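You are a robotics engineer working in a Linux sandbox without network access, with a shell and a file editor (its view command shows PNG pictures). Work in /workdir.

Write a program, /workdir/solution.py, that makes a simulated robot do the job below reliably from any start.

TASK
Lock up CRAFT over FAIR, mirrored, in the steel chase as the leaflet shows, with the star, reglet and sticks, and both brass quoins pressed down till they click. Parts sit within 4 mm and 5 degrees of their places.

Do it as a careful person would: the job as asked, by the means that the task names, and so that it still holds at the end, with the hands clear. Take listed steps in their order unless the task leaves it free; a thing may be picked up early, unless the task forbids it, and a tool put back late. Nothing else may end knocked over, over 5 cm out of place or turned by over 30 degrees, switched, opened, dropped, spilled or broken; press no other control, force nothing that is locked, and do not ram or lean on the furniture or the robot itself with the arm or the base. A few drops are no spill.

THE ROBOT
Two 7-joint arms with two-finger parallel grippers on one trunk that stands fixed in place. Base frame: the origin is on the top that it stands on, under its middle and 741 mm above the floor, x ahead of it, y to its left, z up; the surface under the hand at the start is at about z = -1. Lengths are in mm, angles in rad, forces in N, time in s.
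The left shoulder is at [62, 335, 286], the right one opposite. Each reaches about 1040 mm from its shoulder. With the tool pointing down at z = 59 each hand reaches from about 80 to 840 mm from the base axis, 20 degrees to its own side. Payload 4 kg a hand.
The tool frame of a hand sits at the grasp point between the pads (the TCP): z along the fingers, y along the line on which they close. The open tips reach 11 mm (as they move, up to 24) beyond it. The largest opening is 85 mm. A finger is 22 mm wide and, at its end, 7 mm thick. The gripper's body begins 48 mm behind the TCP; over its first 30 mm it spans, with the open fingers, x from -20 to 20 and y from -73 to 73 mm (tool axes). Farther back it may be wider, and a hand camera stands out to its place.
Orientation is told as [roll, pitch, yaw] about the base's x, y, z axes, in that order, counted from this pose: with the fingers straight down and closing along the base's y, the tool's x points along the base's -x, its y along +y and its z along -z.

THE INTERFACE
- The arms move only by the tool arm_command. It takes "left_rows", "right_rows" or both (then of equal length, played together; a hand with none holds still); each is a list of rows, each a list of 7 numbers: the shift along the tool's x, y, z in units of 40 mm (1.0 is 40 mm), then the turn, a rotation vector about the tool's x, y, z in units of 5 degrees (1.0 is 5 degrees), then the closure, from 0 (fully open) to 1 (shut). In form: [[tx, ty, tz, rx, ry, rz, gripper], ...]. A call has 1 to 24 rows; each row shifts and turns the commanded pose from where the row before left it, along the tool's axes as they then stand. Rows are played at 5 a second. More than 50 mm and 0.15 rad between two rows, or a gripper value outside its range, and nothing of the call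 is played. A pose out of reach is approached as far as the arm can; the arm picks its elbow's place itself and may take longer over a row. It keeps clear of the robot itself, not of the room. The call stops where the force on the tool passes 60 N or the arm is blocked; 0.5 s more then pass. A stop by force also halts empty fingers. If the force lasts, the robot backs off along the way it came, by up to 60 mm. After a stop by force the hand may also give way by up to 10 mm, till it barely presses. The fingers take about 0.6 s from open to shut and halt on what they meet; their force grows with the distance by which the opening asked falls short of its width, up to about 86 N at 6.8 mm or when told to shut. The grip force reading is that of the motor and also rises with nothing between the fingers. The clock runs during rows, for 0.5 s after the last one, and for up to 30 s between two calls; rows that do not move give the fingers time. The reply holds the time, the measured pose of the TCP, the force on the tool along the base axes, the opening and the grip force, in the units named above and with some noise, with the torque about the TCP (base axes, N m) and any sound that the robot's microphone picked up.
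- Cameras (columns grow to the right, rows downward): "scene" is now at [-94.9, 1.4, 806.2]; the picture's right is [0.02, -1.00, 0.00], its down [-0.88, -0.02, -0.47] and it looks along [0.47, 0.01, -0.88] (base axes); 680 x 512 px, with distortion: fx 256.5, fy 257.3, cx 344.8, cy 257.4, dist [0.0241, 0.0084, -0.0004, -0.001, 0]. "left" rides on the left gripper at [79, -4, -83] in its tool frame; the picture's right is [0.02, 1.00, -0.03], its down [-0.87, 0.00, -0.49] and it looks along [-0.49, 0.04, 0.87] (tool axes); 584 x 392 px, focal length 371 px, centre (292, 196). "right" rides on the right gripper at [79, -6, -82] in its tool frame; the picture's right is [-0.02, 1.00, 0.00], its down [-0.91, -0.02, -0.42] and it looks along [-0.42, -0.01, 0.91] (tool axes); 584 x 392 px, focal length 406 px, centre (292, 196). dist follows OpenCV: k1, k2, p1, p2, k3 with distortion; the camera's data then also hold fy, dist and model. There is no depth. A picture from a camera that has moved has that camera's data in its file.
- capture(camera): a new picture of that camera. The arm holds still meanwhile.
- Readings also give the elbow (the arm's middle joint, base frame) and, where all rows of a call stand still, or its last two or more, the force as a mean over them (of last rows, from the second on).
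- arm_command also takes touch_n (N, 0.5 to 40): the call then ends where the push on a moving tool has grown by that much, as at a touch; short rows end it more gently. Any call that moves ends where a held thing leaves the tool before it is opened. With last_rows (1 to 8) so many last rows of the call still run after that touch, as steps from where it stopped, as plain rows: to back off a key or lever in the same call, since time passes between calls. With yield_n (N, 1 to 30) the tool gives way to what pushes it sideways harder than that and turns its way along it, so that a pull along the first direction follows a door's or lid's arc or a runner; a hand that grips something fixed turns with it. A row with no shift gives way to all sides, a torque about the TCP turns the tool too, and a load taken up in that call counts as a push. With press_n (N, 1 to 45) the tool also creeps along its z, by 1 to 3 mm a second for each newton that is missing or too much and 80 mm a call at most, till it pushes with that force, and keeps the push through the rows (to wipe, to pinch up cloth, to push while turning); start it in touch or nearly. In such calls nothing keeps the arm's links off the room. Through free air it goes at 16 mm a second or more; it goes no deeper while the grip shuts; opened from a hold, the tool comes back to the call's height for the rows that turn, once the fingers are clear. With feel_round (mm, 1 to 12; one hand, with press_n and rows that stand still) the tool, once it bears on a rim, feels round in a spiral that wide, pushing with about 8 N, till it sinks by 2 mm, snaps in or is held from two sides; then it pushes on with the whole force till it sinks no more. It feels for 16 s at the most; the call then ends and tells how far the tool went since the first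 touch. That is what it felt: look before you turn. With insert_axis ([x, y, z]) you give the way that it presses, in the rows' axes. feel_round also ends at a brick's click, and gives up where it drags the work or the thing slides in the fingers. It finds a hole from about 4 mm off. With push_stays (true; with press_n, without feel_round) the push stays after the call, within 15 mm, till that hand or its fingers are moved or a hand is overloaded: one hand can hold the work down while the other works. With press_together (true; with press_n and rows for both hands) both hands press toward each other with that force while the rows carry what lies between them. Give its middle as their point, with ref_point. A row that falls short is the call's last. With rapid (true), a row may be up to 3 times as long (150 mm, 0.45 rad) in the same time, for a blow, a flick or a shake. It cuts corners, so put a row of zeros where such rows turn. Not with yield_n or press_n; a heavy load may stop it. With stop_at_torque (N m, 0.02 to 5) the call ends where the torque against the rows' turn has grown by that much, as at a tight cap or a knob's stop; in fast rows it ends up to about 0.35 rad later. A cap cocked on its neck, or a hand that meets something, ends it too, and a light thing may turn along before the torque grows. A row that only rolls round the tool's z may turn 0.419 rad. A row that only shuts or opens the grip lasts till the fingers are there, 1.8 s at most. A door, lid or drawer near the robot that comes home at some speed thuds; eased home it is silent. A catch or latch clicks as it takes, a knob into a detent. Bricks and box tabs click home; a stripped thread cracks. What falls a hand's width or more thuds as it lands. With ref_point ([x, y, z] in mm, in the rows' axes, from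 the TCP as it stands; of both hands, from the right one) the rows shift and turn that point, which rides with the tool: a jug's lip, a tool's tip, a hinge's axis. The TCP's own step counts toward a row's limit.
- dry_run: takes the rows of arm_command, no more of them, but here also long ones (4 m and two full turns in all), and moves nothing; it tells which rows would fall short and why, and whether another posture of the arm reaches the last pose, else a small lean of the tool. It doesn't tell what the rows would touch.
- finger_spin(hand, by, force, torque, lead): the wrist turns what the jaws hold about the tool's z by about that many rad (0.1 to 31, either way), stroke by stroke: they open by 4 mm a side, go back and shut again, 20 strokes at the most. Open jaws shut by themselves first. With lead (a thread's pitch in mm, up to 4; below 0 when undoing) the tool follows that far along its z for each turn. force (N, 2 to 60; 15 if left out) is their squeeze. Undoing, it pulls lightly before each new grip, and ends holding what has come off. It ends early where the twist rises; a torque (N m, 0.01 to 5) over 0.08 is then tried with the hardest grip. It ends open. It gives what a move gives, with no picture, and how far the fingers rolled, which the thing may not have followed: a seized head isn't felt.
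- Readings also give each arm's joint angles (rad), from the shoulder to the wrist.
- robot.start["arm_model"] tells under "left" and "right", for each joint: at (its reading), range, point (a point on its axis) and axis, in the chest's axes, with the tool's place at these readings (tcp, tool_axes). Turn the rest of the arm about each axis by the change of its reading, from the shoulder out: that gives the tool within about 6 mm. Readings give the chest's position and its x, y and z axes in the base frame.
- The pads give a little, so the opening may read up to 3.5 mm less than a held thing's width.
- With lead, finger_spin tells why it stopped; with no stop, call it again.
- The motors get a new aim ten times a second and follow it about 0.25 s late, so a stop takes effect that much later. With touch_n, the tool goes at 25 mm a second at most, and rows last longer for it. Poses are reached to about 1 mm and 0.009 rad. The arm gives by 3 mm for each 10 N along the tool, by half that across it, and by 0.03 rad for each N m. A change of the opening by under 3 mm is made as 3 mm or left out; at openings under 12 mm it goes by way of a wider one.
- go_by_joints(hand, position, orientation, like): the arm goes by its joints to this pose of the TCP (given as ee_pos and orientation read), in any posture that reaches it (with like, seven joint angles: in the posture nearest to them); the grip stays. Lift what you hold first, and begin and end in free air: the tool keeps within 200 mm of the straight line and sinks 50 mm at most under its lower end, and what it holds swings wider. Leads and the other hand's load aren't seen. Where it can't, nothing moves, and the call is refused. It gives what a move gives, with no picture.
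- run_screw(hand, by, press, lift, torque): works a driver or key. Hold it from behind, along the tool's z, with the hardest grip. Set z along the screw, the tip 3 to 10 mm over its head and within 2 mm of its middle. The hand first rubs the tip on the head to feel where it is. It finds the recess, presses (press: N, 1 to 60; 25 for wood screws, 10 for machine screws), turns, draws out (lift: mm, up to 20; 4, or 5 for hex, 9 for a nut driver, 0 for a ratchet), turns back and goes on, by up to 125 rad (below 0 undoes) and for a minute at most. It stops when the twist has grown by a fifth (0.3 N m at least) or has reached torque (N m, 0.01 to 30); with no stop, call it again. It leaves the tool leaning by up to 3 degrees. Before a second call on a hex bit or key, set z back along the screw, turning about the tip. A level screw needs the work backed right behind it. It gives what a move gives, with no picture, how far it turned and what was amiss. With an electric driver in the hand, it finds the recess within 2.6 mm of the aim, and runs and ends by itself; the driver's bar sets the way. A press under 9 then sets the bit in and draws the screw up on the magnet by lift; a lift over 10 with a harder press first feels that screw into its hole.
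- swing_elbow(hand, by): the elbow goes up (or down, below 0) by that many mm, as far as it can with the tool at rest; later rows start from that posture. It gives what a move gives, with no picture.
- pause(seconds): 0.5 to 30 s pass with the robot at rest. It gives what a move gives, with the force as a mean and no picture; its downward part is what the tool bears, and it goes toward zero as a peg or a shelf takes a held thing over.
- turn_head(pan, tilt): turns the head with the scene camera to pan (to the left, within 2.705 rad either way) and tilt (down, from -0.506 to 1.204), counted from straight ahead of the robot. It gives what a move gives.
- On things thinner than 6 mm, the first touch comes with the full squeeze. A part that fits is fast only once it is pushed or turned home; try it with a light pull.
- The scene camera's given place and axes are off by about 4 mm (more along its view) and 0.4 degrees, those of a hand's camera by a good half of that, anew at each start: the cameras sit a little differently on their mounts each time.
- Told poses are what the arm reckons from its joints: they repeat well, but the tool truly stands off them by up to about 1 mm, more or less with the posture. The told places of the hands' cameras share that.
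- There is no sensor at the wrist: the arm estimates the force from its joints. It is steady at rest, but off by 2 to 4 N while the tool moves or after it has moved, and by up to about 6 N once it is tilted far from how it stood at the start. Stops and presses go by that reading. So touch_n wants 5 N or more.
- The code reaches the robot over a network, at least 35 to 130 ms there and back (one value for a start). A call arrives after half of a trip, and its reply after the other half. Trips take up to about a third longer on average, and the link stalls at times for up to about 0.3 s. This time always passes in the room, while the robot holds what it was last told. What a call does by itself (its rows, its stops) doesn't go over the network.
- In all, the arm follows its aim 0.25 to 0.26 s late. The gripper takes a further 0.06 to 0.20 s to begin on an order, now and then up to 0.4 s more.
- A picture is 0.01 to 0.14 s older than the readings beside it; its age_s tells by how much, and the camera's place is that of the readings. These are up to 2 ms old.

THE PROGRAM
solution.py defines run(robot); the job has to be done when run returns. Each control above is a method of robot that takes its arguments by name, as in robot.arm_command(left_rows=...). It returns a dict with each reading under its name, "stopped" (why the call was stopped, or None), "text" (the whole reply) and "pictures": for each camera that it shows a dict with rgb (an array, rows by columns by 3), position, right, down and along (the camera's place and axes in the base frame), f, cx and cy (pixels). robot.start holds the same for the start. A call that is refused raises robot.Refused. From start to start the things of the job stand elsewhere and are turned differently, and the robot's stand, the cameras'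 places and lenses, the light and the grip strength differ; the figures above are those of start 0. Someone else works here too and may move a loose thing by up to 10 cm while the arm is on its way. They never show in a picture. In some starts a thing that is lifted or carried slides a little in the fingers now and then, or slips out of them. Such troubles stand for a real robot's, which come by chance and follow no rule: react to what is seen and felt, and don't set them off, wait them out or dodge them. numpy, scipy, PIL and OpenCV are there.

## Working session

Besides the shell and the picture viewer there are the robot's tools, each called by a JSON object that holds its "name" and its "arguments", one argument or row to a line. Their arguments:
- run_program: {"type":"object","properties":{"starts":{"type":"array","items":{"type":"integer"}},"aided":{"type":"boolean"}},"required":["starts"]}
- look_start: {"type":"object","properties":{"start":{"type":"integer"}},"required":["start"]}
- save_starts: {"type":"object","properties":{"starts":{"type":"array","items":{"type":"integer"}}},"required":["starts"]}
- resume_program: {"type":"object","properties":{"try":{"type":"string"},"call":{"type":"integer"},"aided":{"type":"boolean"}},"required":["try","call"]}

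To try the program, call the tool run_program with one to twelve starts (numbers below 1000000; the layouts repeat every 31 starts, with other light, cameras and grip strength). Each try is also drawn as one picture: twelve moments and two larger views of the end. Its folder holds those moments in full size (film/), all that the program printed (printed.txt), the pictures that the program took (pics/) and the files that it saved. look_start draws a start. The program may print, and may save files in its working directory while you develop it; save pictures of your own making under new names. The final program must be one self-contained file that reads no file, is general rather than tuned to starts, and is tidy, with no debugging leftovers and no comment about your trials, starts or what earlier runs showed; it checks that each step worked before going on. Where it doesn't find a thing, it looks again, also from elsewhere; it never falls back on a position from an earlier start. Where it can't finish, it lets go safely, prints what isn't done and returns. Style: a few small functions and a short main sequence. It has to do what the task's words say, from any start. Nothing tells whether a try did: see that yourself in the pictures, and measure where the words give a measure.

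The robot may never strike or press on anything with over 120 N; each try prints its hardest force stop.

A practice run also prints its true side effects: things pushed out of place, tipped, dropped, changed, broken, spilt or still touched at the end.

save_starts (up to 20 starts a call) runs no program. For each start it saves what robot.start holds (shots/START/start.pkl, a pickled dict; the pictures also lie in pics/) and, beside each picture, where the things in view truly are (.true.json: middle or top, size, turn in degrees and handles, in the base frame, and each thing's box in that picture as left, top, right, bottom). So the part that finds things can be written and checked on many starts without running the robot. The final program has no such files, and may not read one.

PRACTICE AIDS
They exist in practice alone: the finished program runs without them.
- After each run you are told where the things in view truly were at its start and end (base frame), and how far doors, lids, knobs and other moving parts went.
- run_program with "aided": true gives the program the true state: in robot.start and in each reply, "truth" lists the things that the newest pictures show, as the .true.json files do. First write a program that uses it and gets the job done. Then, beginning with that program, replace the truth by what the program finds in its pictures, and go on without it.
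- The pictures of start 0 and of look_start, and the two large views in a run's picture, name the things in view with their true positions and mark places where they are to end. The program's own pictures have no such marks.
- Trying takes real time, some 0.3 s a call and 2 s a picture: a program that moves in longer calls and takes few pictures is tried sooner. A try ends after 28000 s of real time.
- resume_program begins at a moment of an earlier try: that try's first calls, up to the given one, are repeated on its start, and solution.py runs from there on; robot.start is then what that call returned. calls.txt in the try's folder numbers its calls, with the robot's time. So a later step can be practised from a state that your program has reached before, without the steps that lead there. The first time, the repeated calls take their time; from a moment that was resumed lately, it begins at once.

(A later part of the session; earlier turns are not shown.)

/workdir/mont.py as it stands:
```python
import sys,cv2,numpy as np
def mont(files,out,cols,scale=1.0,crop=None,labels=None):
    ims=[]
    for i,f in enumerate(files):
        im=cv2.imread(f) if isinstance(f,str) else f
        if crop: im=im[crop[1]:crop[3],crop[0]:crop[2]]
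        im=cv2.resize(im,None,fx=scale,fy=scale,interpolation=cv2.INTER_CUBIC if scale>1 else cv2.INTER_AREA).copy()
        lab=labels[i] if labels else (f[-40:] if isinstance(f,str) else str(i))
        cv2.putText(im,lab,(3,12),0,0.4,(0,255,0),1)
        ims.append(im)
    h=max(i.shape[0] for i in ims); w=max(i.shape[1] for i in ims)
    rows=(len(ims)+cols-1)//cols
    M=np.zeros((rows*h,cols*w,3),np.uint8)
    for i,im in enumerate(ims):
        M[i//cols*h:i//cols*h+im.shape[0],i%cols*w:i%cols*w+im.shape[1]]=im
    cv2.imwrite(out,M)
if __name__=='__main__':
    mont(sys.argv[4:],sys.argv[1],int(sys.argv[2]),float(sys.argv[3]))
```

```bash
cd /workdir; cat src/e_hand.py src/f_plan.py src/z_log.py
```

```text
# ---------------------------------------------------------------- hands

def tip(opening):
    """How far the fingertips reach beyond the TCP."""
    return np.sqrt(57.5 ** 2 - (opening / 2 - 5.5) ** 2) - 33


def finger_balls(opening):
    """The finger on the +y side as balls (x, y, z, radius) in the hand's frame."""
    y, z = opening / 2, -tip(opening)
    links = np.linspace((y + 7, z + 48), (13, 80), 5)
    return np.array([(x, y + 3.5, z + 3.5, 3.5) for x in (-8, -3, 3, 8)]
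                    + [(x, y + 6.5, z + up, 6.5) for x in (-5, 5) for up in (13, 23, 33)]
                    + [(x, *link, 10) for x in (-11, 11) for link in links]
                    + [(0, y + 18, z + 55, 18), (0, 50, 68, 22)])


def hand_balls(opening):
    body = [(0, 0, z, 43) for z in range(120, 330, 40)] + [(0, 0, 75, 28), (42, 0, 95, 18)]
    camera = [(-83, 0, 98, 23), (-62, -28, 148, 25), (-62, 28, 148, 25)]
    return np.vstack([finger_balls(opening), finger_balls(opening) * (1, -1, 1, 1), body, camera])


def divide(poses, step=40, turn=8):
    """Poses along the straight legs through the given ones, without the first."""
    legs = []
    for a, b in zip(poses[:-1], poses[1:]):
        count = max(1, length(b[:3] - a[:3]) / step, np.abs(b[3:] - a[3:]).sum() / turn)
        legs.append(np.linspace(a, b, int(np.ceil(count)) + 1)[1:])
    return np.vstack(legs)


class Hand:
    """One arm. In the hand's frame the fingers point to -z and close along y, and the camera
    is on the -x side. Told heights are shifted so that the table is at z = 0."""

    def __init__(self, robot, name):
        self.robot, self.name, self.reply = robot, name, robot.start
        self.shoulder, self.side = SHOULDER[name], np.sign(SHOULDER[name][1])
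        self.shift, self.mount_error = np.zeros(3), np.eye(4)
        self.grip, self.clicked = None, False
        self.opening, self.aim = 85, self.unwound(self.measured())
        self.mount = np.linalg.inv(frame(self.aim)) @ Picture(robot.start["pictures"][name]).camera
        self.home = self.unwound(np.array([330, 540 * self.side, 340, 180 + 38 * self.side, 0, 0]))

    def reading(self, what):
        return np.array(self.reply[f"{self.name}_{what}"])

    def measured(self):
        turn = Rotation.from_euler("xyz", self.reading("orientation"))
        return np.r_[self.reading("ee_pos") + self.shift, turn.as_euler("ZXY", degrees=True)]

    def wrist(self, poses):
        """The wrist's place, counted from the shoulder."""
        return carry(frame(poses), [0, 0, WRIST]) - self.shoulder

    def twist(self, poses):
        """The hand's turn against the arm; the last joint allows nearly 0 to 360."""
        return poses[..., 3] - heading(self.wrist(poses))

    def unwound(self, poses):
        poses = np.array(poses, float)
        poses[..., 3] -= self.twist(poses) // 360 * 360
        return poses

    def rows(self, path):
        frames = frame([self.aim, *path]) @ DOWN
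        steps = np.linalg.inv(frames[:-1]) @ frames[1:]
        turns = Rotation.from_matrix(steps[:, :3, :3]).as_rotvec(degrees=True)
        closure = np.full(len(steps), 1 - self.opening / 85)
        return {f"{self.name}_rows": np.c_[steps[:, :3, 3] / 40, turns / 5, closure].tolist()}

    def trust_reading(self, share):
        """Draws the pose that is believed to be commanded toward the measured one."""
        miss = self.measured() - self.aim
        self.aim = self.aim + share * np.r_[miss[:3], wrap(miss[3:])]

    def move(self, *poses, step=40, **options):
        """Goes through the poses; tells whether it arrived without a stop."""
        path = np.vstack([divide([self.aim, *poses], step), poses[-1]])
        for first in range(0, len(path), 24):
            self.reply = self.robot.arm_command(**self.rows(path[first:first + 24]), **options)
            self.aim = path[first:first + 24][-1]
            self.clicked |= bool(re.search("heard:.*(snap|click)", self.reply["text"]))
            if self.grip and not self.holds():
                self.trust_reading(1)
                raise Trouble(f"the {self.grip.part.kind} has left the fingers")
            if self.reply["stopped"] or "out of reach" in self.reply["text"]:
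                self.trust_reading(1)
                return False
        return True

    def follow(self, path):
        if not self.move(*path):
            raise Trouble(f"the {self.name} hand stopped on its way: {self.reply['stopped']}")
        self.trust_reading(.3)

    def can_follow(self, path):
        try:
            text = self.robot.dry_run(**self.rows(path))["text"]
            if "fall short" in text: print('   dry', self.name, text[text.find("(row"):][:70]) #DEV
            return "fall short" not in text
        except self.robot.Refused:
            return False

    def straighten(self):
        """Takes a plain posture with the elbow up, over the hand's home."""
        way = self.side * self.robot.start["arm_model"][self.name]["axis"][0][2]
        self.reply = self.robot.go_by_joints(
            hand=self.name, position=[*self.home[:2].tolist(), 400],
            orientation=[0, 0, float(np.radians(wrap(self.home[3])))],
            like=[float(.66 * way), .15, 0, 1.45, 0, 1.55, 0])
        self.aim = self.unwound(self.measured())
        self.follow([self.home])

    def contorted(self):
        return abs(self.reading("joint angles")[2]) > 1.2

    def holds(self):
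        return self.grip is not None and self.reading("finger_gap") > self.grip.width - 4

    def balls(self):
        """The hand with what it holds."""
        return hand_balls(self.opening) if self.grip is None else self.grip.balls()

    def set_opening(self, opening):
        self.opening = float(np.clip(opening, 0, 85))
        self.move(self.aim)

    def capture(self):
        picture = Picture(self.robot.capture(camera=self.name)["pictures"][self.name])
        picture.camera = frame(self.shift) @ picture.camera @ self.mount_error
        picture.hand, gap = frame(self.measured()), self.reading("finger_gap")
        y, z = gap / 2, -tip(gap)
        pad = [(y, z), (y + 7, z), (y + 14, z + 7), (y + 14, z + 45), (y, z + 45)]
        links = [(y, z + 40), (y + 34, z + 38), (70, 62), (10, 62)]
        for side, (outline, half) in itertools.product((-1, 1), ((pad, 11), (links, 17))):
            corners = [(x, side * y, z) for y, z in outline for x in (-half, half)]
            picture.paint(picture.hidden, carry(picture.hand, corners), border=7)
        return picture


# ---------------------------------------------------------------- planning

def solid(at, low, high, margin):
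    """An obstacle: a box in a frame, grown by a margin."""
    low, high = np.array(low, float), np.array(high, float)
    return np.linalg.inv(at @ frame((low + high) / 2)), (high - low) / 2, margin


ROBOT = [solid(frame([60, 330, 0]), (0, 0, 0), (0, 0, 400), 56),
         solid(frame([60, -330, 0]), (0, 0, 0), (0, 0, 400), 56),
         solid(frame([10, 0, 0, 0, 0, -8]), (0, 0, 0), (0, 0, 850), 32),
         solid(np.eye(4), (-130, -20, 0), (60, 20, 100), 15),
         solid(np.eye(4), (-20, -20, 0), (20, 20, 30), 35)]
TABLE = solid(np.eye(4), (-2000, -2000, -100), (2000, 2000, 0), 0)


def hull(obstacle):
    """Points that enclose an obstacle."""
    (inverse, half, margin), ball = obstacle, grid(*[(-1, 0, 1)] * 3)
    corners = 2 * half * CUBE[:, None] + margin * ball / np.maximum(length(ball), 1)[:, None]
    return carry(np.linalg.inv(inverse), corners.reshape(-1, 3))


def distance(points, solids):
    """How far each point is from the nearest obstacle."""
    columns, nearest = points.reshape(-1, 3).T, np.inf
    for inverse, half, margin in solids:
        beyond = np.abs(inverse[:3, :3] @ columns + inverse[:3, 3:]) - half[:, None]
        outside = np.sqrt((np.maximum(beyond, 0) ** 2).sum(0))
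        nearest = np.minimum(nearest, outside + np.minimum(beyond.max(0), 0) - margin)
    return nearest.reshape(points.shape[:-1])


def room(hand, poses, balls, solids):
    """The clearance of hand and forearm at each pose; negative also where it is out of reach."""
    frames, wrist = frame(poses), hand.wrist(poses)
    reach, bearing = length(wrist), np.radians(heading(wrist))
    bend = np.arccos(np.clip((reach ** 2 + FOREARM ** 2 - UPPER_ARM ** 2) / (2 * reach * FOREARM),
                             -1, 1))
    slope = np.arcsin(wrist[:, 2] / reach) - bend
    forearm = np.c_[np.cos(slope) * np.cos(bearing), np.cos(slope) * np.sin(bearing), np.sin(slope)]
    arm = hand.shoulder + wrist[:, None] - forearm[:, None] * np.array([[60], [120], [180]])
    clear = np.minimum((distance(carry(frames, balls[:, :3]), solids) - balls[:, 3]).min(1),
                       distance(arm, solids).min(1) - 50)
    possible = ((252 < reach) & (reach < 726) & (np.abs(hand.twist(poses) - 180) < 168)
                & (np.abs(bearing) < 2.6) & ((forearm * frames[:, :3, 2]).sum(1) < .37))
    return np.where(possible, clear, -100)


def route(hand, start, goal, balls, solids):
    """A clear path that swings round the arm's base, or None. From both ends, branches grow
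    toward points ever farther off the direct way, till they meet."""
    def polar(pose):
        arm, bearing = pose[:2] - hand.shoulder[:2], heading(hand.wrist(pose))
        return np.r_[length(arm), 8 * (bearing + wrap(heading(arm) - bearing)), pose[2:]]

    def plain(path):
        around = np.c_[np.cos(np.radians(path[:, 1] / 8)), np.sin(np.radians(path[:, 1] / 8))]
        return np.c_[hand.shoulder[:2] + path[:, :1] * around, path[:, 2:]]

    def grow(branches, point):
        branch = min(branches, key=lambda branch: length(branch[-1] - point) + 40 * len(branch))
        leg = divide([branch[-1], point], 20)
        needed = tight * (np.arange(len(leg)) < 5) * (branch is trees[0][0])
        count = np.cumprod(room(hand, plain(leg), balls, solids) >= needed).sum()
        if count == len(leg) or count > 2:
            branches.append([*branch, point if count == len(leg) else leg[count - 2]])
        return count == len(leg)

    a, b, dice = polar(start), polar(goal), np.random.default_rng(0)
    trees, tight = ([[a]], [[b]]), min(0, room(hand, start[None], balls, solids)[0])
    for spread in np.linspace(0, 1, 200) ** .7:
        offset = dice.uniform((-200, -300, 0, -90, 0, -40), (200, 300, 250, 90, 0, 40))
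        point = b + (a - b) * dice.beta(.4, .4, 6) * (spread > 0) + offset * spread * dice.random(6)
        if all([grow(branches, point) for branches in trees]):
            return plain(divide(trees[0][-1] + trees[1][-1][-2::-1], 30))
    return None


def coarse(path, count=7):
    """A few poses of a path, enough for a dry run."""
    return path[::-1][::int(np.ceil(len(path) / count))][::-1]


def effort(hand, poses):
    """A cost that favours an easy posture near the present one."""
    return (np.abs(hand.twist(poses) - 180) / 150 + np.abs(poses[:, 3] - hand.aim[3]) / 400
            + np.abs(length(hand.wrist(poses)) - 450) / 250 + np.abs(poses[:, 5]) / 40
            + length(poses[:, :3] - hand.aim[:3]) / 600)


import builtins as _b, pickle as _p, time as _t, traceback as _tb
np.set_printoptions(suppress=True, precision=2, linewidth=200)
_S = dict(calls=0, pics=0, meta=[], bench=None, t0=_t.time())
def print(*a):
    with open('log.txt','a') as f: _b.print(f"{_S['calls']}/{_S['pics']}", *a, file=f)
_KNOWN = ('clock','ee_pos','orientation','wrist_force','mean force','torque','finger_gap','grip_force','joint angles','elbow','joints allow','chest ','head pan')
class _Spy:
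    def __init__(s, robot): s._r = robot; s.start = robot.start; s.Refused = robot.Refused
    def __getattr__(s, name):
        def call(**k):
            r = getattr(s._r, name)(**k); _S['calls'] += 1; _S['truth'] = r.get('truth')
            odd = [l[:150] for l in r['text'].split('\n') if not any(w in l.split(':')[0] for w in _KNOWN) and 'as much as was asked' not in l]
            if odd and name not in ('dry_run', 'capture'): print('   !', odd)
            for h in ('left','right'):
                q = r.get(h+'_joint angles')
                if q is not None and (abs(q[2]) > 1) != _S.get(h, False): _S[h] = abs(q[2]) > 1; print('   posture', h, q, r[h+'_ee_pos'])
            return r
        return call
_cap, _init, _run = Hand.capture, Bench.__init__, run
def _capture(self):
    p = _cap(self); b = _S['bench']; _S['pics'] += 1
    _S['meta'].append(dict(name=self.name, truth=_S.get('truth'), camera=p.camera, hand=p.hand, gap=float(self.reading('finger_gap')), call=_S['calls'], forme=b.forme, scale=b.scale, fixed=b.fixed,
        seated=[(q.kind, q.pose, q.scale) for q in b.seated()], loose=[(q.kind, q.pose, q.scale, q.score, q.sure) for q in b.loose], grip=self.grip and (self.grip.part.kind, self.grip.hold), cal=[(h.shift, h.mount_error) for h in b.hands]))
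    _p.dump(_S['meta'], open('meta.pkl', 'wb'))
    return p
def _binit(self, robot): _S['bench'] = self; _init(self, robot)
Hand.capture, Bench.__init__ = _capture, _binit
def run(robot):
    try: _run(_Spy(robot))
    except Exception: print('CRASH', _tb.format_exc())
    print('END', round(_t.time() - _S['t0']), round(_t.process_time()))
```

```bash
cd /workdir; for s in 221 254 257 273 276 260 264 271; do echo == $s; grep -c "snap" runs/019_start$s/log.txt; grep "TROUBLE\|Not done" runs/019_start$s/log.txt | cut -c1-170; done
```

```text
== 221
2
310/58 TROUBLE the reglet is not between the fingers
433/77 TROUBLE the I is not seen in its place
== 254
2
319/58 TROUBLE the star has left the fingers
442/83 TROUBLE the A has left the fingers
559/107 TROUBLE the fingers met something at the long stick
== 257
2
208/40 TROUBLE the A is not between the fingers
467/83 TROUBLE the F has left the fingers
== 273
2
187/33 TROUBLE the R is not between the fingers
== 276
2
292/55 TROUBLE the reglet is not between the fingers
423/75 TROUBLE the I is not seen in its place
449/82 TROUBLE the I cannot be taken out of the chase
512/95 TROUBLE the I is not seen in its place
547/102 TROUBLE the fingers met something at the I
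== 260
0
510/89 TROUBLE the short stick is not seen in its place
535/96 TROUBLE the short stick cannot be taken out of the chase
561/103 TROUBLE the short stick cannot be taken out of the chase
587/110 TROUBLE the short stick cannot be taken out of the chase
615/117 TROUBLE the short stick cannot be taken out of the chase
640/124 TROUBLE the short stick cannot be taken out of the chase
643/124 Not done, since the short stick cannot be taken out of the chase. Not in place: short stick, long stick, short quoin, long quoin.
== 264
0
337/66 TROUBLE the C is not between the fingers
470/92 TROUBLE no C is found
474/92 Not done, since it found no way there; nothing moved. Not in place: C, reglet, star, R, I, A, F, short stick, long stick, short quoin, long quoin.
== 271
0
373/73 TROUBLE the C is not between the fingers
725/133 TROUBLE no F is found
850/159 TROUBLE no F is found
970/185 TROUBLE no F is found
1105/211 TROUBLE no F is found
1237/237 TROUBLE no F is found
1358/263 TROUBLE no F is found
1361/263 Not done, since no F is found. Not in place: F, short stick, long stick, short quoin, long quoin.
```

```bash
cd /workdir; awk -F/ '$1>=455 && $1<=565' runs/019_start260/log.txt | grep -v "posture" | cut -c1-260
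```

```text
455/81   plan [('right', [360.0, -405.0, 34.0, 267.0, 0.0, 0.0], 42.4, [224.0, -120.0, 76.0, 263.0, 0.0, 0.0])]
458/82    saw [('F', [360, -404, 266, 0, 0], 258, True, 166)]
459/82   plan [('right', [360.0, -404.0, 34.0, 266.0, 0.0, 0.0], 42.4, [224.0, -120.0, 76.0, 263.0, 0.0, 0.0])]
463/82    gap 42.3 42.4 84.5 [ 1.2 -0.6  0.1] [ 0.02 -0.1   0.51]
468/84    held [ 0.74 -1.12  0.  ] 1.0 2
468/84    chase [ 0.31 -0.85 -0.24] 0.54
469/84    down True 0.5 [-0.32  0.97  0.3 ]
470/84    slide True [ 0.14 -2.8   2.1 ] [-0.57 -1.69  0.71]
471/84    slide True [ 1.01 -2.5   0.3 ] [ 1.5  -1.99 -0.19]
476/85    chase [-1.21  0.34  0.16] 0.76
476/85    CHECK F [ 0.74 -1.12  0.   -1.    0.    0.  ] 161
476/85 short stick 0 872.8
479/85    STRAIGHTEN right [ 0.57  0.21  1.49  1.72 -0.21  1.41  0.29]
482/85   plan [('left', [474.0, 197.0, 35.0, 179.0, 0.0, 0.0], 12.7, [243.0, -153.0, 79.0, 173.0, 0.0, 0.0])]
485/86    saw [('short stick', [474, 197, -2, 0, 0], 148, True, 58)]
486/86   plan [('left', [474.0, 197.0, 35.0, 178.0, 0.0, 0.0], 12.7, [243.0, -153.0, 79.0, 173.0, 0.0, 0.0])]
490/86    gap 12.9 12.7 58.2 [-0.1 -1.6  2.1] [ 0.24  0.58 -0.59]
495/88    held [ 3.18 -6.26 -7.5 ] 1.0 7
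495/88    chase [ 0.58  0.25 -0.23] 0.74
496/88    down True -0.0 [0.44 0.56 1.9 ]
497/88    slide True [ 3.75 -0.14 -0.5 ] [1.48 0.24 1.39]
498/88    slide True [ 0.84 -0.3   1.4 ] [-0.93  0.5  -0.51]
499/88    slide True [ 1.91 -0.77  0.9 ] [-0.74  0.22 -0.06]
500/88    slide True [ 0.08 -3.92 -0.1 ] [-0.79 -1.02  0.24]
501/88    slide True [ 1.56 -2.02  0.2 ] [-0.61 -0.31 -0.21]
506/88    touch 0.0 [-0.3 -1.1  3.7] False
510/89    chase [-0.85  0.53  0.18] 0.58
510/89    CHECK short stick [0.98 1.93 0.   0.   0.   0.  ] 28
510/89 TROUBLE the short stick is not seen in its place
513/89 short stick 1 933.6
517/90    chase [ 0.15 -0.99  0.07] 0.77
535/96    chase [-0.44  0.3   0.02] 0.81
535/96     fallen [([249, -133, 21, 173, 24, 3], 84, 27), ([250, -135, 17, 173, 24, -8], 81, 27), ([250, -134, 21, 173, 24, 0], 86, 26), ([250, -134, 20, 173, 21, 1], 75, 25), ([250, -134, 21, 173, 21, 1], 77, 27), ([250, -133, 21, 173, 21, 1], 79, 29)]
535/96    CHECK short stick [ 1.6  -0.32  8.75 -0.28 24.    0.  ] 86
535/96    pick out 0
535/96 TROUBLE the short stick cannot be taken out of the chase
539/96 short stick 2 997.9
543/97    chase [0.39 0.07 0.25] 0.77
561/103    chase [-0.38 -0.07 -0.25] 0.81
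561/103     fallen [([250, -133, 23, 172, 21, 9], 69, 26), ([250, -133, 21, 173, 21, 3], 77, 27), ([250, -134, 21, 173, 21, 1], 77, 26), ([250, -134, 19, 173, 21, -5], 67, 27), ([250, -134, 20, 172, 21, 5], 70, 26), ([250, -133, 22, 173, 21, 5], 78, 26)]
561/103    CHECK short stick [ 1.71 -1.22 10.   -0.55 21.    5.41] 78
561/103    pick out 0
561/103 TROUBLE the short stick cannot be taken out of the chase
565/103 short stick 3 1059.3
```

```bash
cd /workdir; cat src/d_parts.py src/d_see.py; cat rl.py
```

```text
# ---------------------------------------------------------------- parts

WIDTHS = {"C": 27.9, "R": 30.8, "A": 32.6, "F": 25.1, "T": 26.5, "I": 14.3, "star": 40,
          "O": 34, "S": 29.3}
# The bodies, whose middles are the parts' origins; faces and ribs stand on top of them.
SIZES = {**{kind: (width, 40, 18) for kind, width in WIDTHS.items()},
         "reglet": (144.4, 8, 15), "short stick": (88.8, 12, 15), "long stick": (156.8, 12, 15),
         "short quoin": (47.3, 15, 15), "long quoin": (75.7, 15, 15)}
SPARE, QUOINS = ("O", "S"), ("short quoin", "long quoin")
SPACERS = ("reglet", "short stick", "long stick")
# The outlines of the raised, mirrored faces, as x, y, x, y and so on in half millimetres.
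FACES = {
    "A": [(-9, 35, -27, -35, -12, -35, -9, -26, 9, -26, 12, -35, 27, -35, 9, 35)],
    "C": [(0, 35, -12, 32, -19, 23, -22, 6, -9, 6, -7, 15, 0, 19, 6, 14, 8, 0, 6, -14, 0, -19, -7, -15,
           -9, -7, -22, -7, -19, -23, -12, -32, 0, -35, 11, -32, 19, -22, 23, -7, 23, 7, 19, 22, 11, 32)],
    "F": [(-20, 35, -20, 19, 4, 19, 4, 6, -16, 6, -16, -9, 4, -9, 4, -35, 20, -35, 20, 35)],
    "I": [(-10, 35, -10, -35, 10, -35, 10, 35)],
    "O": [(0, 35, -13, 32, -22, 25, -28, 9, -28, -9, -22, -25, -13, -32, 0, -35, 13, -32, 22, -25,
           28, -9, 28, 9, 22, 25, 13, 32),
          (0, 19, 9, 14, 12, 0, 9, -14, 0, -19, -9, -14, -12, 0, -9, 14)],
    "R": [(-6, 35, -15, 32, -21, 26, -24, 14, -22, 2, -14, -7, -25, -35, -8, -35, 3, -12, 9, -12,
           9, -35, 25, -35, 25, 35), (-4, 18, 9, 18, 9, 6, -4, 6, -7, 12)],
    "S": [(0, 35, -13, 31, -20, 22, -22, 13, -9, 13, -3, 19, 4, 17, 3, 11, -13, 6, -21, -1, -24, -14,
           -17, -29, 0, -35, 17, -29, 24, -11, 10, -11, 5, -19, -6, -18, -5, -11, 10, -6, 19, 0,
           23, 16, 15, 30)],
    "T": [(-21, 35, -21, 18, -7, 18, -7, -35, 7, -35, 7, 18, 21, 18, 21, 35)],
    "star": [(np.exp(1j * np.pi * np.arange(16) / 8) * np.tile([36, 19], 8)).view(float)]}
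UPRIGHT, ON_SIDE, ON_END, FACE_DOWN = (0, 0), (89.9, 0), (0, 90), (180, 0)
CUBE, RING = grid(*[(-.5, .5)] * 3), grid((-1, 0, 1), (-1, 0, 1), [0])


@lru_cache(None)
def shape(kind):
    """A part's materials, the corners of its convex pieces, and its face's outlines in layers."""
    size = SIZES[kind]
    if kind in WIDTHS:
        layers = [[np.insert(np.reshape(line, (-1, 2)) / 2, 2, z, 1) for line in FACES[kind]]
                  for z in (9.5, 13)]
        return ("wood", "star" if kind == "star" else "ink"), [CUBE * size], layers
    if kind in QUOINS:
        wedge = np.r_[CUBE * (size[0], 15, 6) + (0, 0, 4.5), CUBE * (size[0] - 3, 9.5, 15)]
        return ("brass",), [wedge, CUBE * (.6 * size[0], 6.5, 6) + (0, 0, 10.5)], []
    return ("red" if kind == "reglet" else "brown",), [CUBE * size], []


def bounds(kind):
    """The corners of the box round a part, from the lowest to the highest."""
    crest = 4 if kind in WIDTHS else 6 if kind in QUOINS else 0
    return CUBE * SIZES[kind] + (CUBE + .5) * (0, 0, crest)


def resting_height(kind, rest):
    return -carry(frame([0, 0, 0, 0, *rest]), bounds(kind))[:, 2].min()


def turns(kind):
    """The turns about its upright axis that leave a part looking the same."""
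    return (0, 90, 180, 270) if kind == "star" else (0,) if kind in "CRAFT" else (0, 180)


@dataclass(eq=False)
class Part:
    """A thing as it was seen; sure tells that it was wholly in view and left no doubt."""
    kind: str
    pose: np.ndarray
    scale: float
    score: float = 0
    sure: bool = False

    def corners(self, margin=0):
        return carry(frame(self.pose), bounds(self.kind) * self.scale + 2 * margin * CUBE)

    def overlaps(self, other):
        hulls = [cv2.convexHull(np.float32(part.corners(-1)[:, :2])) for part in (self, other)]
        return cv2.intersectConvexConvex(*hulls)[0] > 20

    def is_like(self, other):
        """Whether two readings of one thing come to the same for the job."""
        x, _, z, _ = np.diag(frame(self.pose).T @ frame(other.pose))
        if self.kind in SPARE or self.kind != other.kind:
            return self.kind in SPARE and other.kind in SPARE
        if self.kind in "CRAFT" and not self.pose[4:].any():
            return x > 0 and z > .9
        return z > .9 or z < -.9 and self.kind in SPACERS


def guises(tumbled):
    """The kinds and rests to look for; the tumbled kinds may lie on any face."""
    return [(kind, rest) for kind in SIZES for rest in (UPRIGHT, ON_SIDE, ON_END, FACE_DOWN)
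            if rest == UPRIGHT or rest == ON_SIDE and kind in QUOINS + tumbled
            or kind in tumbled and kind in WIDTHS]


# ---------------------------------------------------------------- seeing parts

def outline_map(image, seen, blur):
    """A map whose sum over a shape is the length of outline along which the image rises inward."""
    slope = np.array(np.gradient(blurred(image, blur) - blurred(image, 3 * blur))) * blur
    slope *= seen / (blurred(filtered(np.hypot(*slope), cv2.MORPH_DILATE, 4 * blur), blur) + .012)
    return np.float32(-np.gradient(slope[0], axis=0) - np.gradient(slope[1], axis=1))


def features(picture):
    """Each pixel's darkness, redness and yellowness: as they are, against wide and narrow
    surroundings, and as a mean nearby."""
    r, g, b = np.moveaxis(np.log(blurred(picture.rgb, .8) + 8), -1, 0)
    plain = np.dstack([4.5 - g, r - g, g - b])
    wide, narrow = (plain - filtered(blurred(plain, 1.2), cv2.MORPH_OPEN, span * picture.per_mm())
                    for span in (65, 16))
    return np.dstack([plain, wide, narrow, blurred(wide, 5 * picture.per_mm())])


@lru_cache(6)
def materials(picture):
    """For each pixel, the chances of the materials."""
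    hidden = np.tanh(features(picture) @ FIRST_LAYER[:, 1:].T + FIRST_LAYER[:, 0])
    return np.float32(softmax(hidden @ SECOND_LAYER[:, 1:].T + SECOND_LAYER[:, 0], -1))


def warmth(picture):
    """High on the wooden floor, low on the table."""
    return np.log(blurred(picture.rgb, 1) + 12) @ np.float32([1, 0, -1])


def evidence(layers, seen, pixel, blur):
    """For each material, a map whose sum over a shape tells how well such a thing fits there."""
    r, g, b, *chances = layers
    warm = r - b - .3 * g - chances[0]
    block, bar, ruddy, inky = (outline_map(image, seen, blur) * pixel / 2
                               for image in (warm, warm - chances[2], r - g, .7 * (b - r) - g))
    ground, wood, ink, red, brown, brass = np.float32(chances) * seen * pixel ** 2 / 10
    standing = .3 * (wood + red + brown + brass) - ground
    return {"wood": block + standing + .7 * wood + .3 * ink,
            "red": ruddy + standing + .7 * red - ink,
            "brown": bar + standing + .7 * brown - ink,
            "brass": bar + standing + .7 * brass - ink,
            "ink": inky + 2 * (ink - wood),
            "star": ruddy + 2 * (red - wood)}


class Patch:
    """A picture laid flat on a square about a point, with pixels of a given size."""

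    def __init__(self, picture, point, pixel, beside=(), beneath=()):
        half, view = int(150 / pixel), picture.lens @ np.linalg.inv(picture.camera)[:3]
        plane = np.c_[view[:, :2] * pixel, view @ [*point[:2] - half * pixel, point[2], 1]]
        self.view, self.eye, self.pixel = np.linalg.solve(plane, view), picture.camera[:3, 3], pixel

        def flat(layer, border=cv2.BORDER_REPLICATE):
            return cv2.warpPerspective(layer, np.linalg.inv(plane), (2 * half,) * 2, borderMode=border)

        seen = np.float32(1 - picture.hidden)
        for part in beside:
            picture.paint(seen, part.corners(), 0)
        self.seen = flat(seen, cv2.BORDER_CONSTANT)
        layers = np.dstack([np.log(blurred(picture.rgb, .5) + 12), materials(picture)])
        blur = max(pixel, .7, view[2] @ [*point, 1] / picture.lens[0, 0]) / pixel
        self.maps = evidence([flat(layer) for layer in cv2.split(layers)], self.seen, pixel, blur)
        explained = np.zeros_like(self.seen)
        for part in sorted(beneath, key=lambda part: part.kind in WIDTHS):
            masks = self.masks(part, 0)
            explained[masks[0][1] > 0] = 0
            explained += sum(mask * self.maps[material] for material, mask in masks)
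        for material in ("wood", "red", "brown", "brass"):
            self.maps[material] -= explained

    def masks(self, part, slack):
        """The materials of a part and of its face, each with the pixels that it covers."""
        def flat(points):
            local = points * part.scale @ view[:, :3].T + view[:, 3]
            return np.int32((local[:, :2] / local[:, 2:] - slack) * 16)

        (stuffs, pieces, face), at = shape(part.kind), frame(part.pose)
        view, masks = self.view @ at, np.zeros((2, *np.subtract(self.seen.shape, 2 * slack)), np.uint8)
        for piece in pieces:
            cv2.fillConvexPoly(masks[0], cv2.convexHull(flat(piece)), 1, shift=4)
        for layer in face:
            cv2.fillPoly(masks[1], [flat(line) for line in layer], 1, shift=4)
        if (self.eye - at[:3, 3]) @ at[:3, 2] < 0:
            masks[1] &= ~masks[0]
        masks[0] |= masks[1]
        return list(zip(stuffs, masks))

    def scores(self, part, slack):
        """How well outline and colour of a part fit, for each shift by up to slack pixels."""
        total = np.zeros((2 * slack + 1,) * 2)
        for material, mask in self.masks(part, slack):
            x, y, w, h = cv2.boundingRect(mask)
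            if w:
                mask, window = mask[y:y + h, x:x + w], np.s_[y:y + h + 2 * slack, x:x + w + 2 * slack]
                lines, _ = cv2.findContours(mask, cv2.RETR_LIST, cv2.CHAIN_APPROX_TC89_L1)
                outline = self.pixel * sum(cv2.arcLength(line, True) for line in lines)
                due = .1 * outline / int(mask.sum())
                total += cv2.matchTemplate(self.maps[material][window] - due * self.seen[window],
                                           np.float32(mask), cv2.TM_CCORR)
        return total


def best_of(*parts):
    return max(parts, key=lambda part: part.score)


def slide(patches, part, slack):
    """The part, slid on its level to where it fits best."""
    scores = np.mean([patch.scores(part, slack) for patch in patches], 0)
    _, score, _, at = cv2.minMaxLoc(scores)
    shift = np.subtract(at, slack) * patches[0].pixel
    return Part(part.kind, part.pose + [*shift, 0, 0, 0, 0], part.scale, score)


def refine(patch, part, scale):
    """The part, slid, turned and sized till it fits best; spare letters have sizes of their own."""
    def varied(turn, size):
        other = slide([patch], Part(part.kind, part.pose + [0, 0, 0, turn, 0, 0], size), 8)
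        other.score -= (300 if part.kind in SPARE else 2000) * (size / scale - 1) ** 2
        return other

    part = varied(0, scale)
    for turn, grow in ((4, 0), (0, .05), (2, 0), (0, .03), (1, 0), (0, .015), (.5, 0)):
        if turn or part.kind in WIDTHS:
            part = best_of(part, varied(turn, part.scale + grow), varied(-turn, part.scale - grow))
    return part


def likely_parts(patches, ground, choices, scale):
    """Rough readings of what rests near a point, the best first; choices are (kind, rest)."""
    rough = []
    for kind, rest in choices:
        yaws, slack = (range(0, 180, 5), 32) if SIZES[kind][0] > 80 else (range(0, 360, 12), 14)
        poses = grid(*zip(ground + (0, 0, resting_height(kind, rest) * scale)), yaws, *zip(rest))
        rough += [best_of(*(slide(patches, Part(kind, pose, scale), slack) for pose in half))
                  for half in np.split(poses, 2)]
    return sorted(rough, key=lambda part: -part.score)


def identify(picture, point, choices, scale, others):
    """The part on the table that best explains the picture near a point."""
    rough = likely_parts([Patch(picture, point, 1.8, others)], point * (1, 1, 0), choices, scale)
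    patch = Patch(picture, point, .6, others)
    fine = [refine(patch, part, scale) for part in rough[:22]]
    part = best_of(*fine)
    rivals = [other.score for other in fine if part.overlaps(other) and not part.is_like(other)]
    part.second = round(max([0, *rivals])) #DEV
    part.sure = part.score > 1.04 * max([65, *rivals]) and in_clear_view(picture, part)
    return part


def settle(patches, part, tilt):
    """The part, raised, turned and tilted by steps of that size till it fits several views best."""
    def moved(change):
        at = frame(part.pose[:4]) @ frame([0, 0, *change]) @ frame([0, 0, 0, 0, *part.pose[4:]])
        return slide(patches, replace(part, pose=pose_of(at)), 12)

    stubby = 40 / max(SIZES[part.kind])
    change, _ = climb(lambda changes: np.array([moved(change).score for change in changes]),
                      np.zeros(4), (5, 6 * stubby, tilt, tilt * stubby), 2)
    return moved(change)


def find_fallen(pictures, kind, scale, grounds, beside, beneath):
    """The part of that kind which best explains several pictures, lying anyhow near one of the
    grounds; a level pose is preferred."""
    def patches(point, pixel):
        return [Patch(picture, point, pixel, beside, beneath) for picture in pictures]

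    choices = [choice for choice in guises((kind,)) if choice[0] == kind]
    rough = [part for ground in grounds
             for part in likely_parts(patches(ground, 1.8), ground, choices, scale)[:3]]
    level, tilted = [], []
    for part in sorted(rough, key=lambda part: -part.score)[:6]:
        near = patches(part.pose[:3], .9)
        level.append(settle(near, part, 0))
        tilted.append(settle(near, part, 12))
    print('    fallen', [(p.pose.round().astype(int).tolist(), round(p.score), round(q.score)) for p, q in zip(tilted, level)]) #DEV
    level, tilted = best_of(*level), best_of(*tilted)
    return level if level.score > .96 * tilted.score else tilted


def in_clear_view(picture, part):
    """Whether the part is wholly in view, with the table around it."""
    ring = np.zeros_like(picture.hidden)
    picture.paint(ring, part.corners(6))
    picture.paint(ring, part.corners(2), 0)
    pixels = picture.project(part.corners(3))
    if (pixels < 0).any() or (pixels > ring.shape[::-1]).any() or picture.hidden[ring > 0].mean() > .15:
        return False
    return np.median(warmth(picture)[ring > 0]) < .6


def find_parts(picture, known, choices, scale):
    """What lies in the picture apart from the known parts."""
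    per_mm, stands = picture.per_mm(), 1 - materials(picture)[..., 0]
    floor = filtered(warmth(picture) + picture.hidden, cv2.MORPH_OPEN, 70 * per_mm) * (1 - picture.hidden)
    marks = (stands * (1 - picture.hidden) * (filtered(floor, cv2.MORPH_DILATE, 20 * per_mm) < .6)
             * (length(picture.ground(np.dstack(np.indices(stands.shape)[::-1]), 0) - picture.camera[:3, 3]) < 650))
    marks, found = filtered(marks, cv2.MORPH_OPEN, 4 * per_mm), []
    for _ in range(20):
        for part in known + found:
            picture.paint(marks, part.corners(6), 0)
        _, most, _, pixel = cv2.minMaxLoc(blurred(marks, 10 * per_mm))
        if most < .2:
            break
        point = picture.ground(np.array(pixel), 10)
        part = identify(picture, point, choices, scale, known + found)
        if length(part.pose[:2] - point[:2]) > 20:
            part = best_of(part, identify(picture, part.pose[:3], choices, scale, known + found))
        if part.score > 45 and not any(map(part.overlaps, known + found)):
            found.append(part)
        else:
            cv2.circle(marks, pixel, int(22 * per_mm), 0, -1)
    return found


import glob, pickle, os, sys, time
import dev
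from mont import mont
for _f in sorted(glob.glob('/workdir/src/[a-i]_*.py')): exec(compile(open(_f).read(),_f,'exec'))
np.set_printoptions(suppress=True, precision=2, linewidth=200)
def mask_fingers(picture,gap):
    y, z = gap / 2, -tip(gap)
    pad = [(y, z), (y + 7, z), (y + 14, z + 7), (y + 14, z + 45), (y, z + 45)]
    links = [(y, z + 40), (y + 34, z + 38), (70, 62), (10, 62)]
    for side, (outline, half) in itertools.product((-1, 1), ((pad, 11), (links, 17))):
        corners = [(x, side * y, z) for y, z in outline for x in (-half, half)]
        picture.paint(picture.hidden, carry(picture.hand, corners), border=7)
def rundir(r): return glob.glob(f'/workdir/runs/*{r}')[-1] if '/' not in r else r
def files(run): return [f for f in sorted(glob.glob(run+'/pics/*.png'),key=lambda f:int(os.path.basename(f).split('_')[0])) if 'scene' not in f and '/000_' not in f]
def getpic(run,n):
    """picture number n (1-based as in the log) and a bench as it was then"""
    run=rundir(run); m=pickle.load(open(run+'/meta.pkl','rb'))[n-1]; f=files(run)[n-1]
    p=Picture(dev.load(f)); p.camera=m['camera']; p.hand=m['hand']; p.file=f; p.meta=m; mask_fingers(p,m['gap'])
    b=Bench.__new__(Bench); b.forme,b.scale,b.fixed=m['forme'],m['scale'],m['fixed']; b.loose=[Part(*q) for q in m['loose']]; b.hands=[]; b.done=PLACES[:len(m.get('seated',[]))]; b.tumbled=SPARE; b.scene=Picture(dev.load(sorted(glob.glob(run+'/pics/*scene.png'))[-1]))
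    return p,b
def draw(p,parts,img=None,z=2):
    img=cv2.resize(np.uint8(np.clip(p.rgb,0,255)),None,fx=z,fy=z,interpolation=cv2.INTER_CUBIC) if img is None else img
    for q in parts:
        at=frame(q.pose)*[q.scale,q.scale,q.scale,1]; _,pieces,face=shape(q.kind)
        P=lambda x:np.int32(((p.project(carry(at,x))+.5)*z-.5)*16)
        for pc in pieces: cv2.polylines(img,[cv2.convexHull(P(pc))],True,(0,255,0) if q.sure else (0,160,255),1,cv2.LINE_AA,4)
        for l in face[1:]: cv2.polylines(img,[P(x) for x in l],True,(0,255,255),1,cv2.LINE_AA,4)
        u=np.int32(p.project(q.pose[:3])*z); cv2.putText(img,f'{q.kind} {q.score:.0f}',(int(u[0])+20,int(u[1])-30),0,.55,(255,0,255),2)
    return img
def sheet(imgs,cols,out='/tmp/m.png'):
    from PIL import Image
    h,w=max(i.shape[0] for i in imgs),max(i.shape[1] for i in imgs); S=np.zeros((-(-len(imgs)//cols)*h,cols*w,3),np.uint8)
    for k,i in enumerate(imgs): S[k//cols*h:k//cols*h+i.shape[0],k%cols*w:k%cols*w+i.shape[1]]=i
    Image.fromarray(S).save(out)
if __name__=='__main__':
    imgs=[]; z=float(sys.argv[2])
    for a in sys.argv[3:]:
        r,ns=a.split(':')
        for n in ns.split(','):
            p,b=getpic(r,int(n)); i=draw(p,[],z=z); cv2.putText(i,f'{r}:{n}',(4,16),0,.55,(0,255,0),2); imgs.append(i)
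    sheet(imgs,int(sys.argv[1]))
```

```bash
cd /workdir; python3 rl.py 3 1 019_start260:85,87,88,89,90,91,92,93,94
```

```text
(no output)
```

View /tmp/m.png

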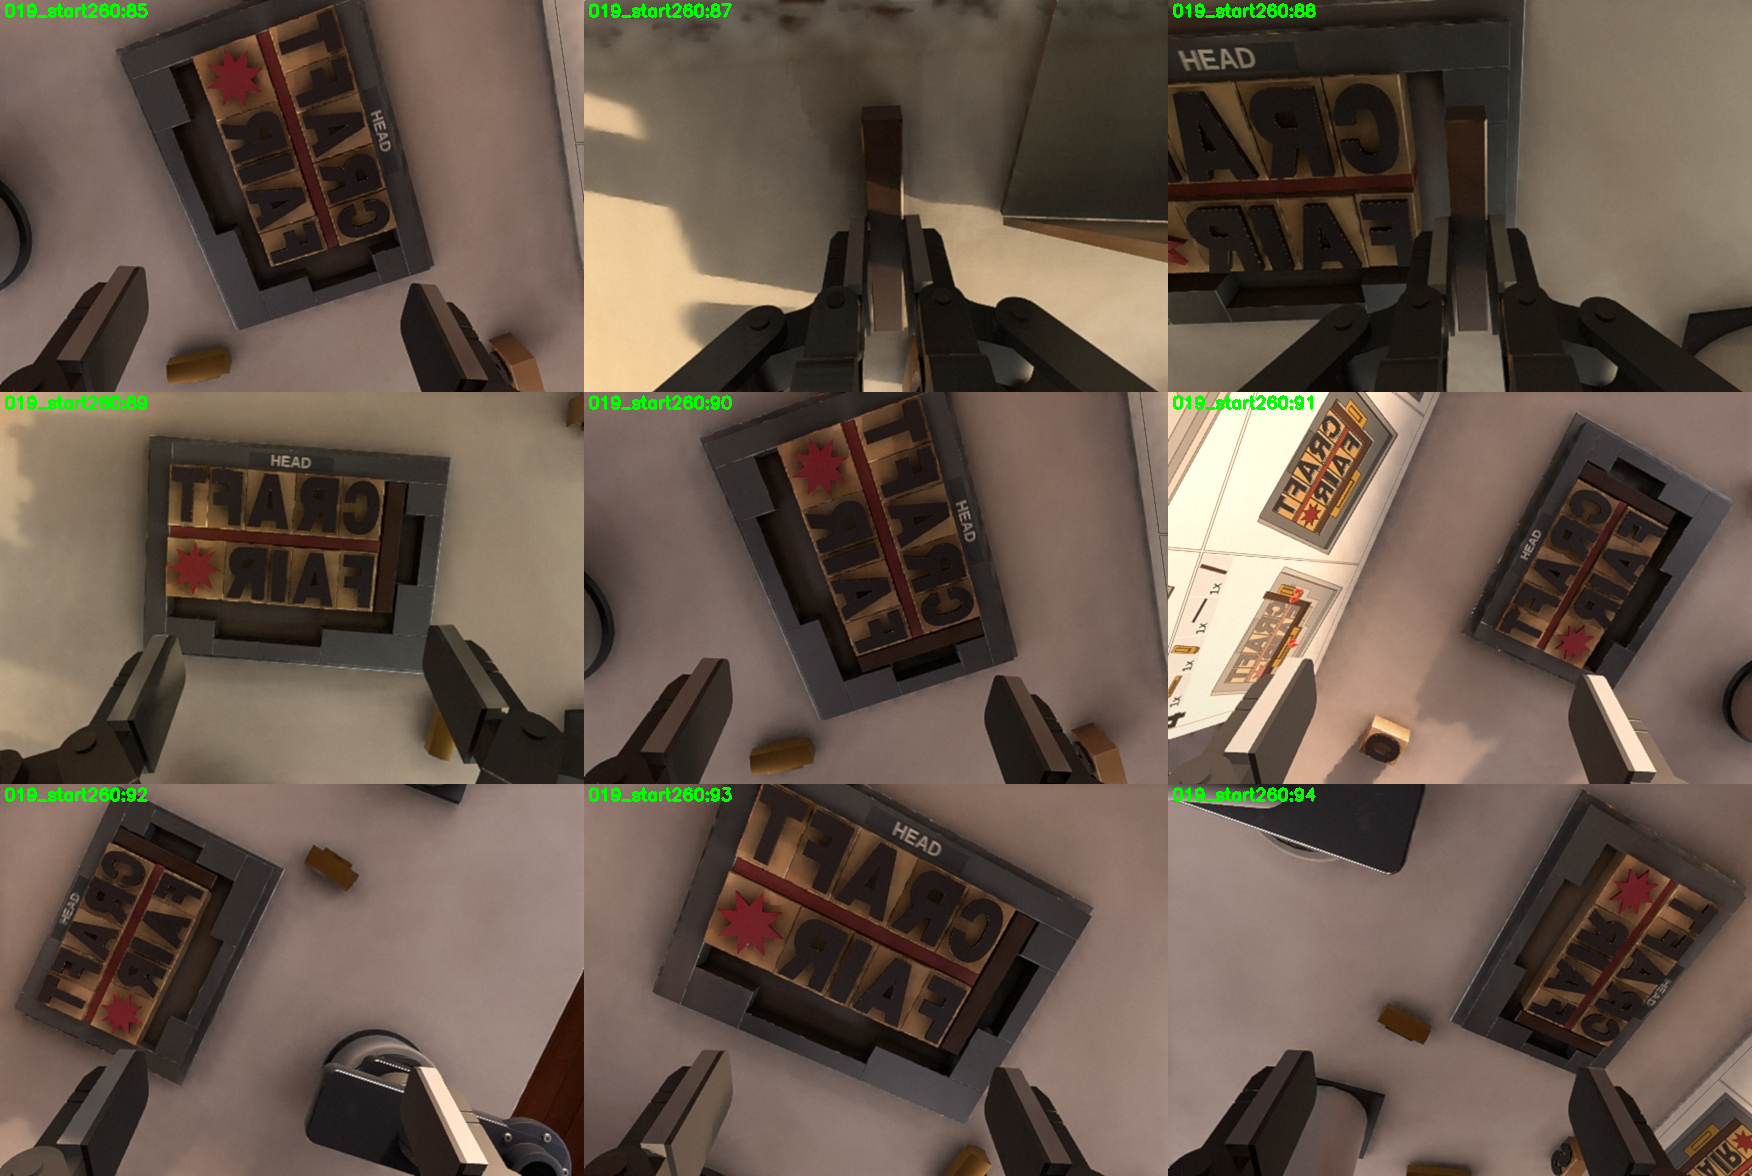

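```bash
cd /workdir; awk -F/ '$1>=405 && $1<=600' runs/019_start276/log.txt | grep -v "posture\|   chase" | cut -c1-230; echo; awk -F/ '$1>=415 && $1<=470' runs/019_start221/log.txt | grep -v "posture\|   chase" | cut -c1-230
```

```text
405/72    saw [('I', [407, 401, 115, 0, 0], 126, True, 79)]
406/72   plan [('left', [407.0, 401.0, 33.0, 115.0, 0.0, 0.0], 40.2, [315.0, 26.0, 76.0, 93.0, 0.0, 0.0])]
410/72    gap 40.5 40.2 86.9 [-0.6  0.5  2.2] [-0.55  0.09  0.01]
415/74    held [ 0.03  0.6  -0.5 ] 1.05 188
416/74    down True -0.5 [-0.92 -0.25  0.  ]
417/74    slide True [-0.52 -3.98 -0.5 ] [-0.02 -1.03 -0.12]
418/74    slide True [ 4.27 -2.34 -1.1 ] [1.67 0.86 0.18]
423/75    CHECK I [ 7.12 -2.08  0.   -5.    0.    0.  ] 113
423/75 TROUBLE the I is not seen in its place
426/75 I 1 764.6
449/82     fallen [([321, 32, 14, 87, -3, 3], 83, 79), ([321, 32, 14, -93, 3, -3], 83, 79), ([321, 32, 14, 87, -6, 3], 82, 80), ([321, 32, 14, -93, 6, -3], 82, 80), ([321, 32, 14, 87, -3, 0], 82, 80), ([321, 32, 14, -93, 3, 0], 82
449/82    CHECK I [  6.09  -1.48   0.   174.79   0.     0.  ] 80
449/82    pick out 0
449/82 TROUBLE the I cannot be taken out of the chase
452/82 I 2 829.0
474/89     fallen [([321, 32, 14, 87, -3, 6], 78, 76), ([321, 32, 14, -93, 3, -6], 78, 76), ([321, 32, 14, 86, -3, 3], 80, 77), ([321, 32, 14, -94, 3, -3], 80, 77), ([321, 32, 14, 86, -3, 3], 78, 77), ([321, 32, 14, -94, 3, -3], 7
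474/89    CHECK I [  6.09  -1.49   1.25 174.82   0.     0.  ] 77
474/89    pick out 4
476/89    by left [320.  20.  44. 267.   0.  15.] 5 [-7.   -0.    7.56]
480/89    gap 35.6 40.2 42.2 [ 0.6 -0.2  2.5] [-0.03 -0.15  1.51]
487/90   search [ 193. -138.    0.]
490/91    saw [('I', [213, -118, -2, 0, 0], 78, True, 14)]
491/91   plan [('left', [213.0, -118.0, 33.0, 178.0, 0.0, 0.0], 40.2, [317.0, 29.0, 76.0, 92.0, 0.0, 0.0])]
494/92    saw [('I', [213, -119, -2, 0, 0], 167, True, 86)]
495/92   plan [('left', [213.0, -119.0, 33.0, 178.0, 0.0, 0.0], 40.2, [317.0, 29.0, 76.0, 92.0, 0.0, 0.0])]
499/92    gap 40.5 40.2 87.3 [0.3 2.1 0.4] [ 0.01 -0.11  0.11]
504/94    held [ 0.62  0.58 -0.5 ] 1.035 190
505/94    down True 0.7 [-1.51 -0.15  1.8 ]
506/94    slide True [-2.91 -2.9   1.2 ] [ 0.16 -1.04  0.88]
507/94    slide True [ 3.68 -3.24  1.2 ] [ 2.16 -0.84  0.68]
512/95    CHECK I [10.12 -2.19  0.    5.    0.    0.  ] 104
512/95 TROUBLE the I is not seen in its place
515/95 I 3 935.5
538/102     fallen [([321, 29, 12, 96, -9, 0], 67, 65), ([321, 29, 12, -84, 9, 0], 67, 65), ([320, 28, 13, 98, -6, 3], 67, 65), ([320, 28, 13, -83, 6, -3], 67, 65), ([320, 28, 12, 97, -6, 0], 67, 65), ([320, 28, 12, -83, 6, 0], 67
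538/102    CHECK I [  10.64   -2.35    0.   -176.13    0.      0.  ] 65
538/102    pick out 28
544/102    by right [320.  28.  45. 186.   0.   0.] 5 [-0.    0.    7.56]
547/102 TROUBLE the fingers met something at the I
551/102 I 4 1018.1
573/109     fallen [([321, 28, 13, 98, -6, 3], 81, 76), ([321, 28, 13, -83, 6, -3], 81, 76), ([320, 28, 14, 96, -6, 6], 80, 75), ([320, 28, 14, -84, 6, -6], 80, 75), ([321, 28, 13, 98, -6, 3], 80, 76), ([321, 28, 13, -83, 6, -3], 
573/109    CHECK I [  10.68   -1.45    0.   -174.63   -6.      3.  ] 81
573/109    pick out 52
575/109    by left [318.  29.  41.  98.  -6.   3.] 5 [0.   0.   5.06]
579/109    gap 38.7 40.2 85.8 [-0.3  0.1  5.1] [ 0.55 -0.01  2.68]
586/110   search [ 193. -138.    0.]
593/111    saw [('reglet', [-58, -122, 93, 0, 0], 297, False, 138), ('I', [216, -118, 90, 0, 0], 142, True, 68)]
594/111   plan [('right', [216.0, -118.0, 33.0, 270.0, 0.0, 0.0], 40.2, [317.0, 29.0, 76.0, 272.0, 0.0, 0.0])]
597/112    saw [('I', [216, -117, 90, 0, 0], 214, True, 145)]
598/112   plan [('right', [216.0, -117.0, 33.0, 270.0, 0.0, 0.0], 40.2, [317.0, 29.0, 76.0, 272.0, 0.0, 0.0])]

415/74    saw [('long quoin', [777, 101, 29, 90, 0], 155, False, 107), ('I', [709, 40, 105, 0, 0], 154, True, 80)]
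416/74   plan [('left', [709.0, 40.0, 33.0, 105.0, 0.0, 0.0], 40.2, [507.0, -38.0, 76.0, 174.0, 0.0, 0.0])]
420/74    gap 40.3 40.2 70.0 [-2.9  1.1 -0.8] [-0.7  -0.35 -0.82]
425/76    held [ 0.66 -0.53 -2.5 ] 0.95 65
426/76    down True -0.6 [2.85 0.61 1.3 ]
427/76    slide True [ 3.25 -0.26  2.3 ] [ 0.28 -0.95 -0.54]
428/76    slide True [3.79 0.31 1.2 ] [ 0.6   0.19 -1.24]
433/77    CHECK I [ 7.08 -3.33  0.   -6.5   0.    0.  ] 90
433/77 TROUBLE the I is not seen in its place
436/77 I 1 777.6
458/84     fallen [([513, -43, 14, 161, -6, 0], 77, 77), ([513, -43, 14, -20, 6, 0], 77, 77), ([513, -42, 13, 160, -9, 0], 78, 76), ([513, -42, 13, -19, 9, 0], 78, 76), ([513, -43, 14, 161, -6, 0], 78, 77), ([513, -43, 14, -20, 6,
458/84    CHECK I [ 6.14 -2.26  1.25 -9.48  0.    0.  ] 77
458/84    pick out 28
461/84    by right [506. -42.  43. 164.   0.   0.] 5 [ 7.   -0.    6.54]
465/84    gap 35.7 40.2 33.6 [ 2.  -0.4  6.3] [0.25 0.15 2.24]
```

```bash
cd /workdir; grep -h "CHECK" runs/019_*/log.txt runs/018_*/log.txt | sed 's/.*CHECK //; s/\[.*\]//' | awk '{k=$1; if(NF>2) k=$1" "$2; a[k]=a[k]" "$NF} END{for(k in a) print k":"a[k]}'
```

```text
star: 273 -14 296 261 297 272 271 300 228 380
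A: 256 215 281 -15 208 243 213 285 229 227 241 234 244 134 263 223 206 315 1 260
reglet: 231 234 203 219 169 177 202 304 242
C: 230 228 212 238 208 195 229 220
long quoin: 142 197 190 184 178 209 222
long stick: 239 203 246 246 236 303 63 272
short stick: 141 117 114 28 86 78 65 58 42 126 120 108 183
R: 278 229 283 253 230 227 212 240 220 242 242 201 221 267 240 19 333 261 323
F: 214 155 219 141 204 -2 150 208 161 157 197 178 85 205 164 253 83 254 129 219
T: 203 229 176 204 176 200 200 206 240 278
short quoin: 76 124 116 109 101 120
I: 90 77 110 98 111 117 122 110 113 80 77 104 65 81 119 128 16 169
```

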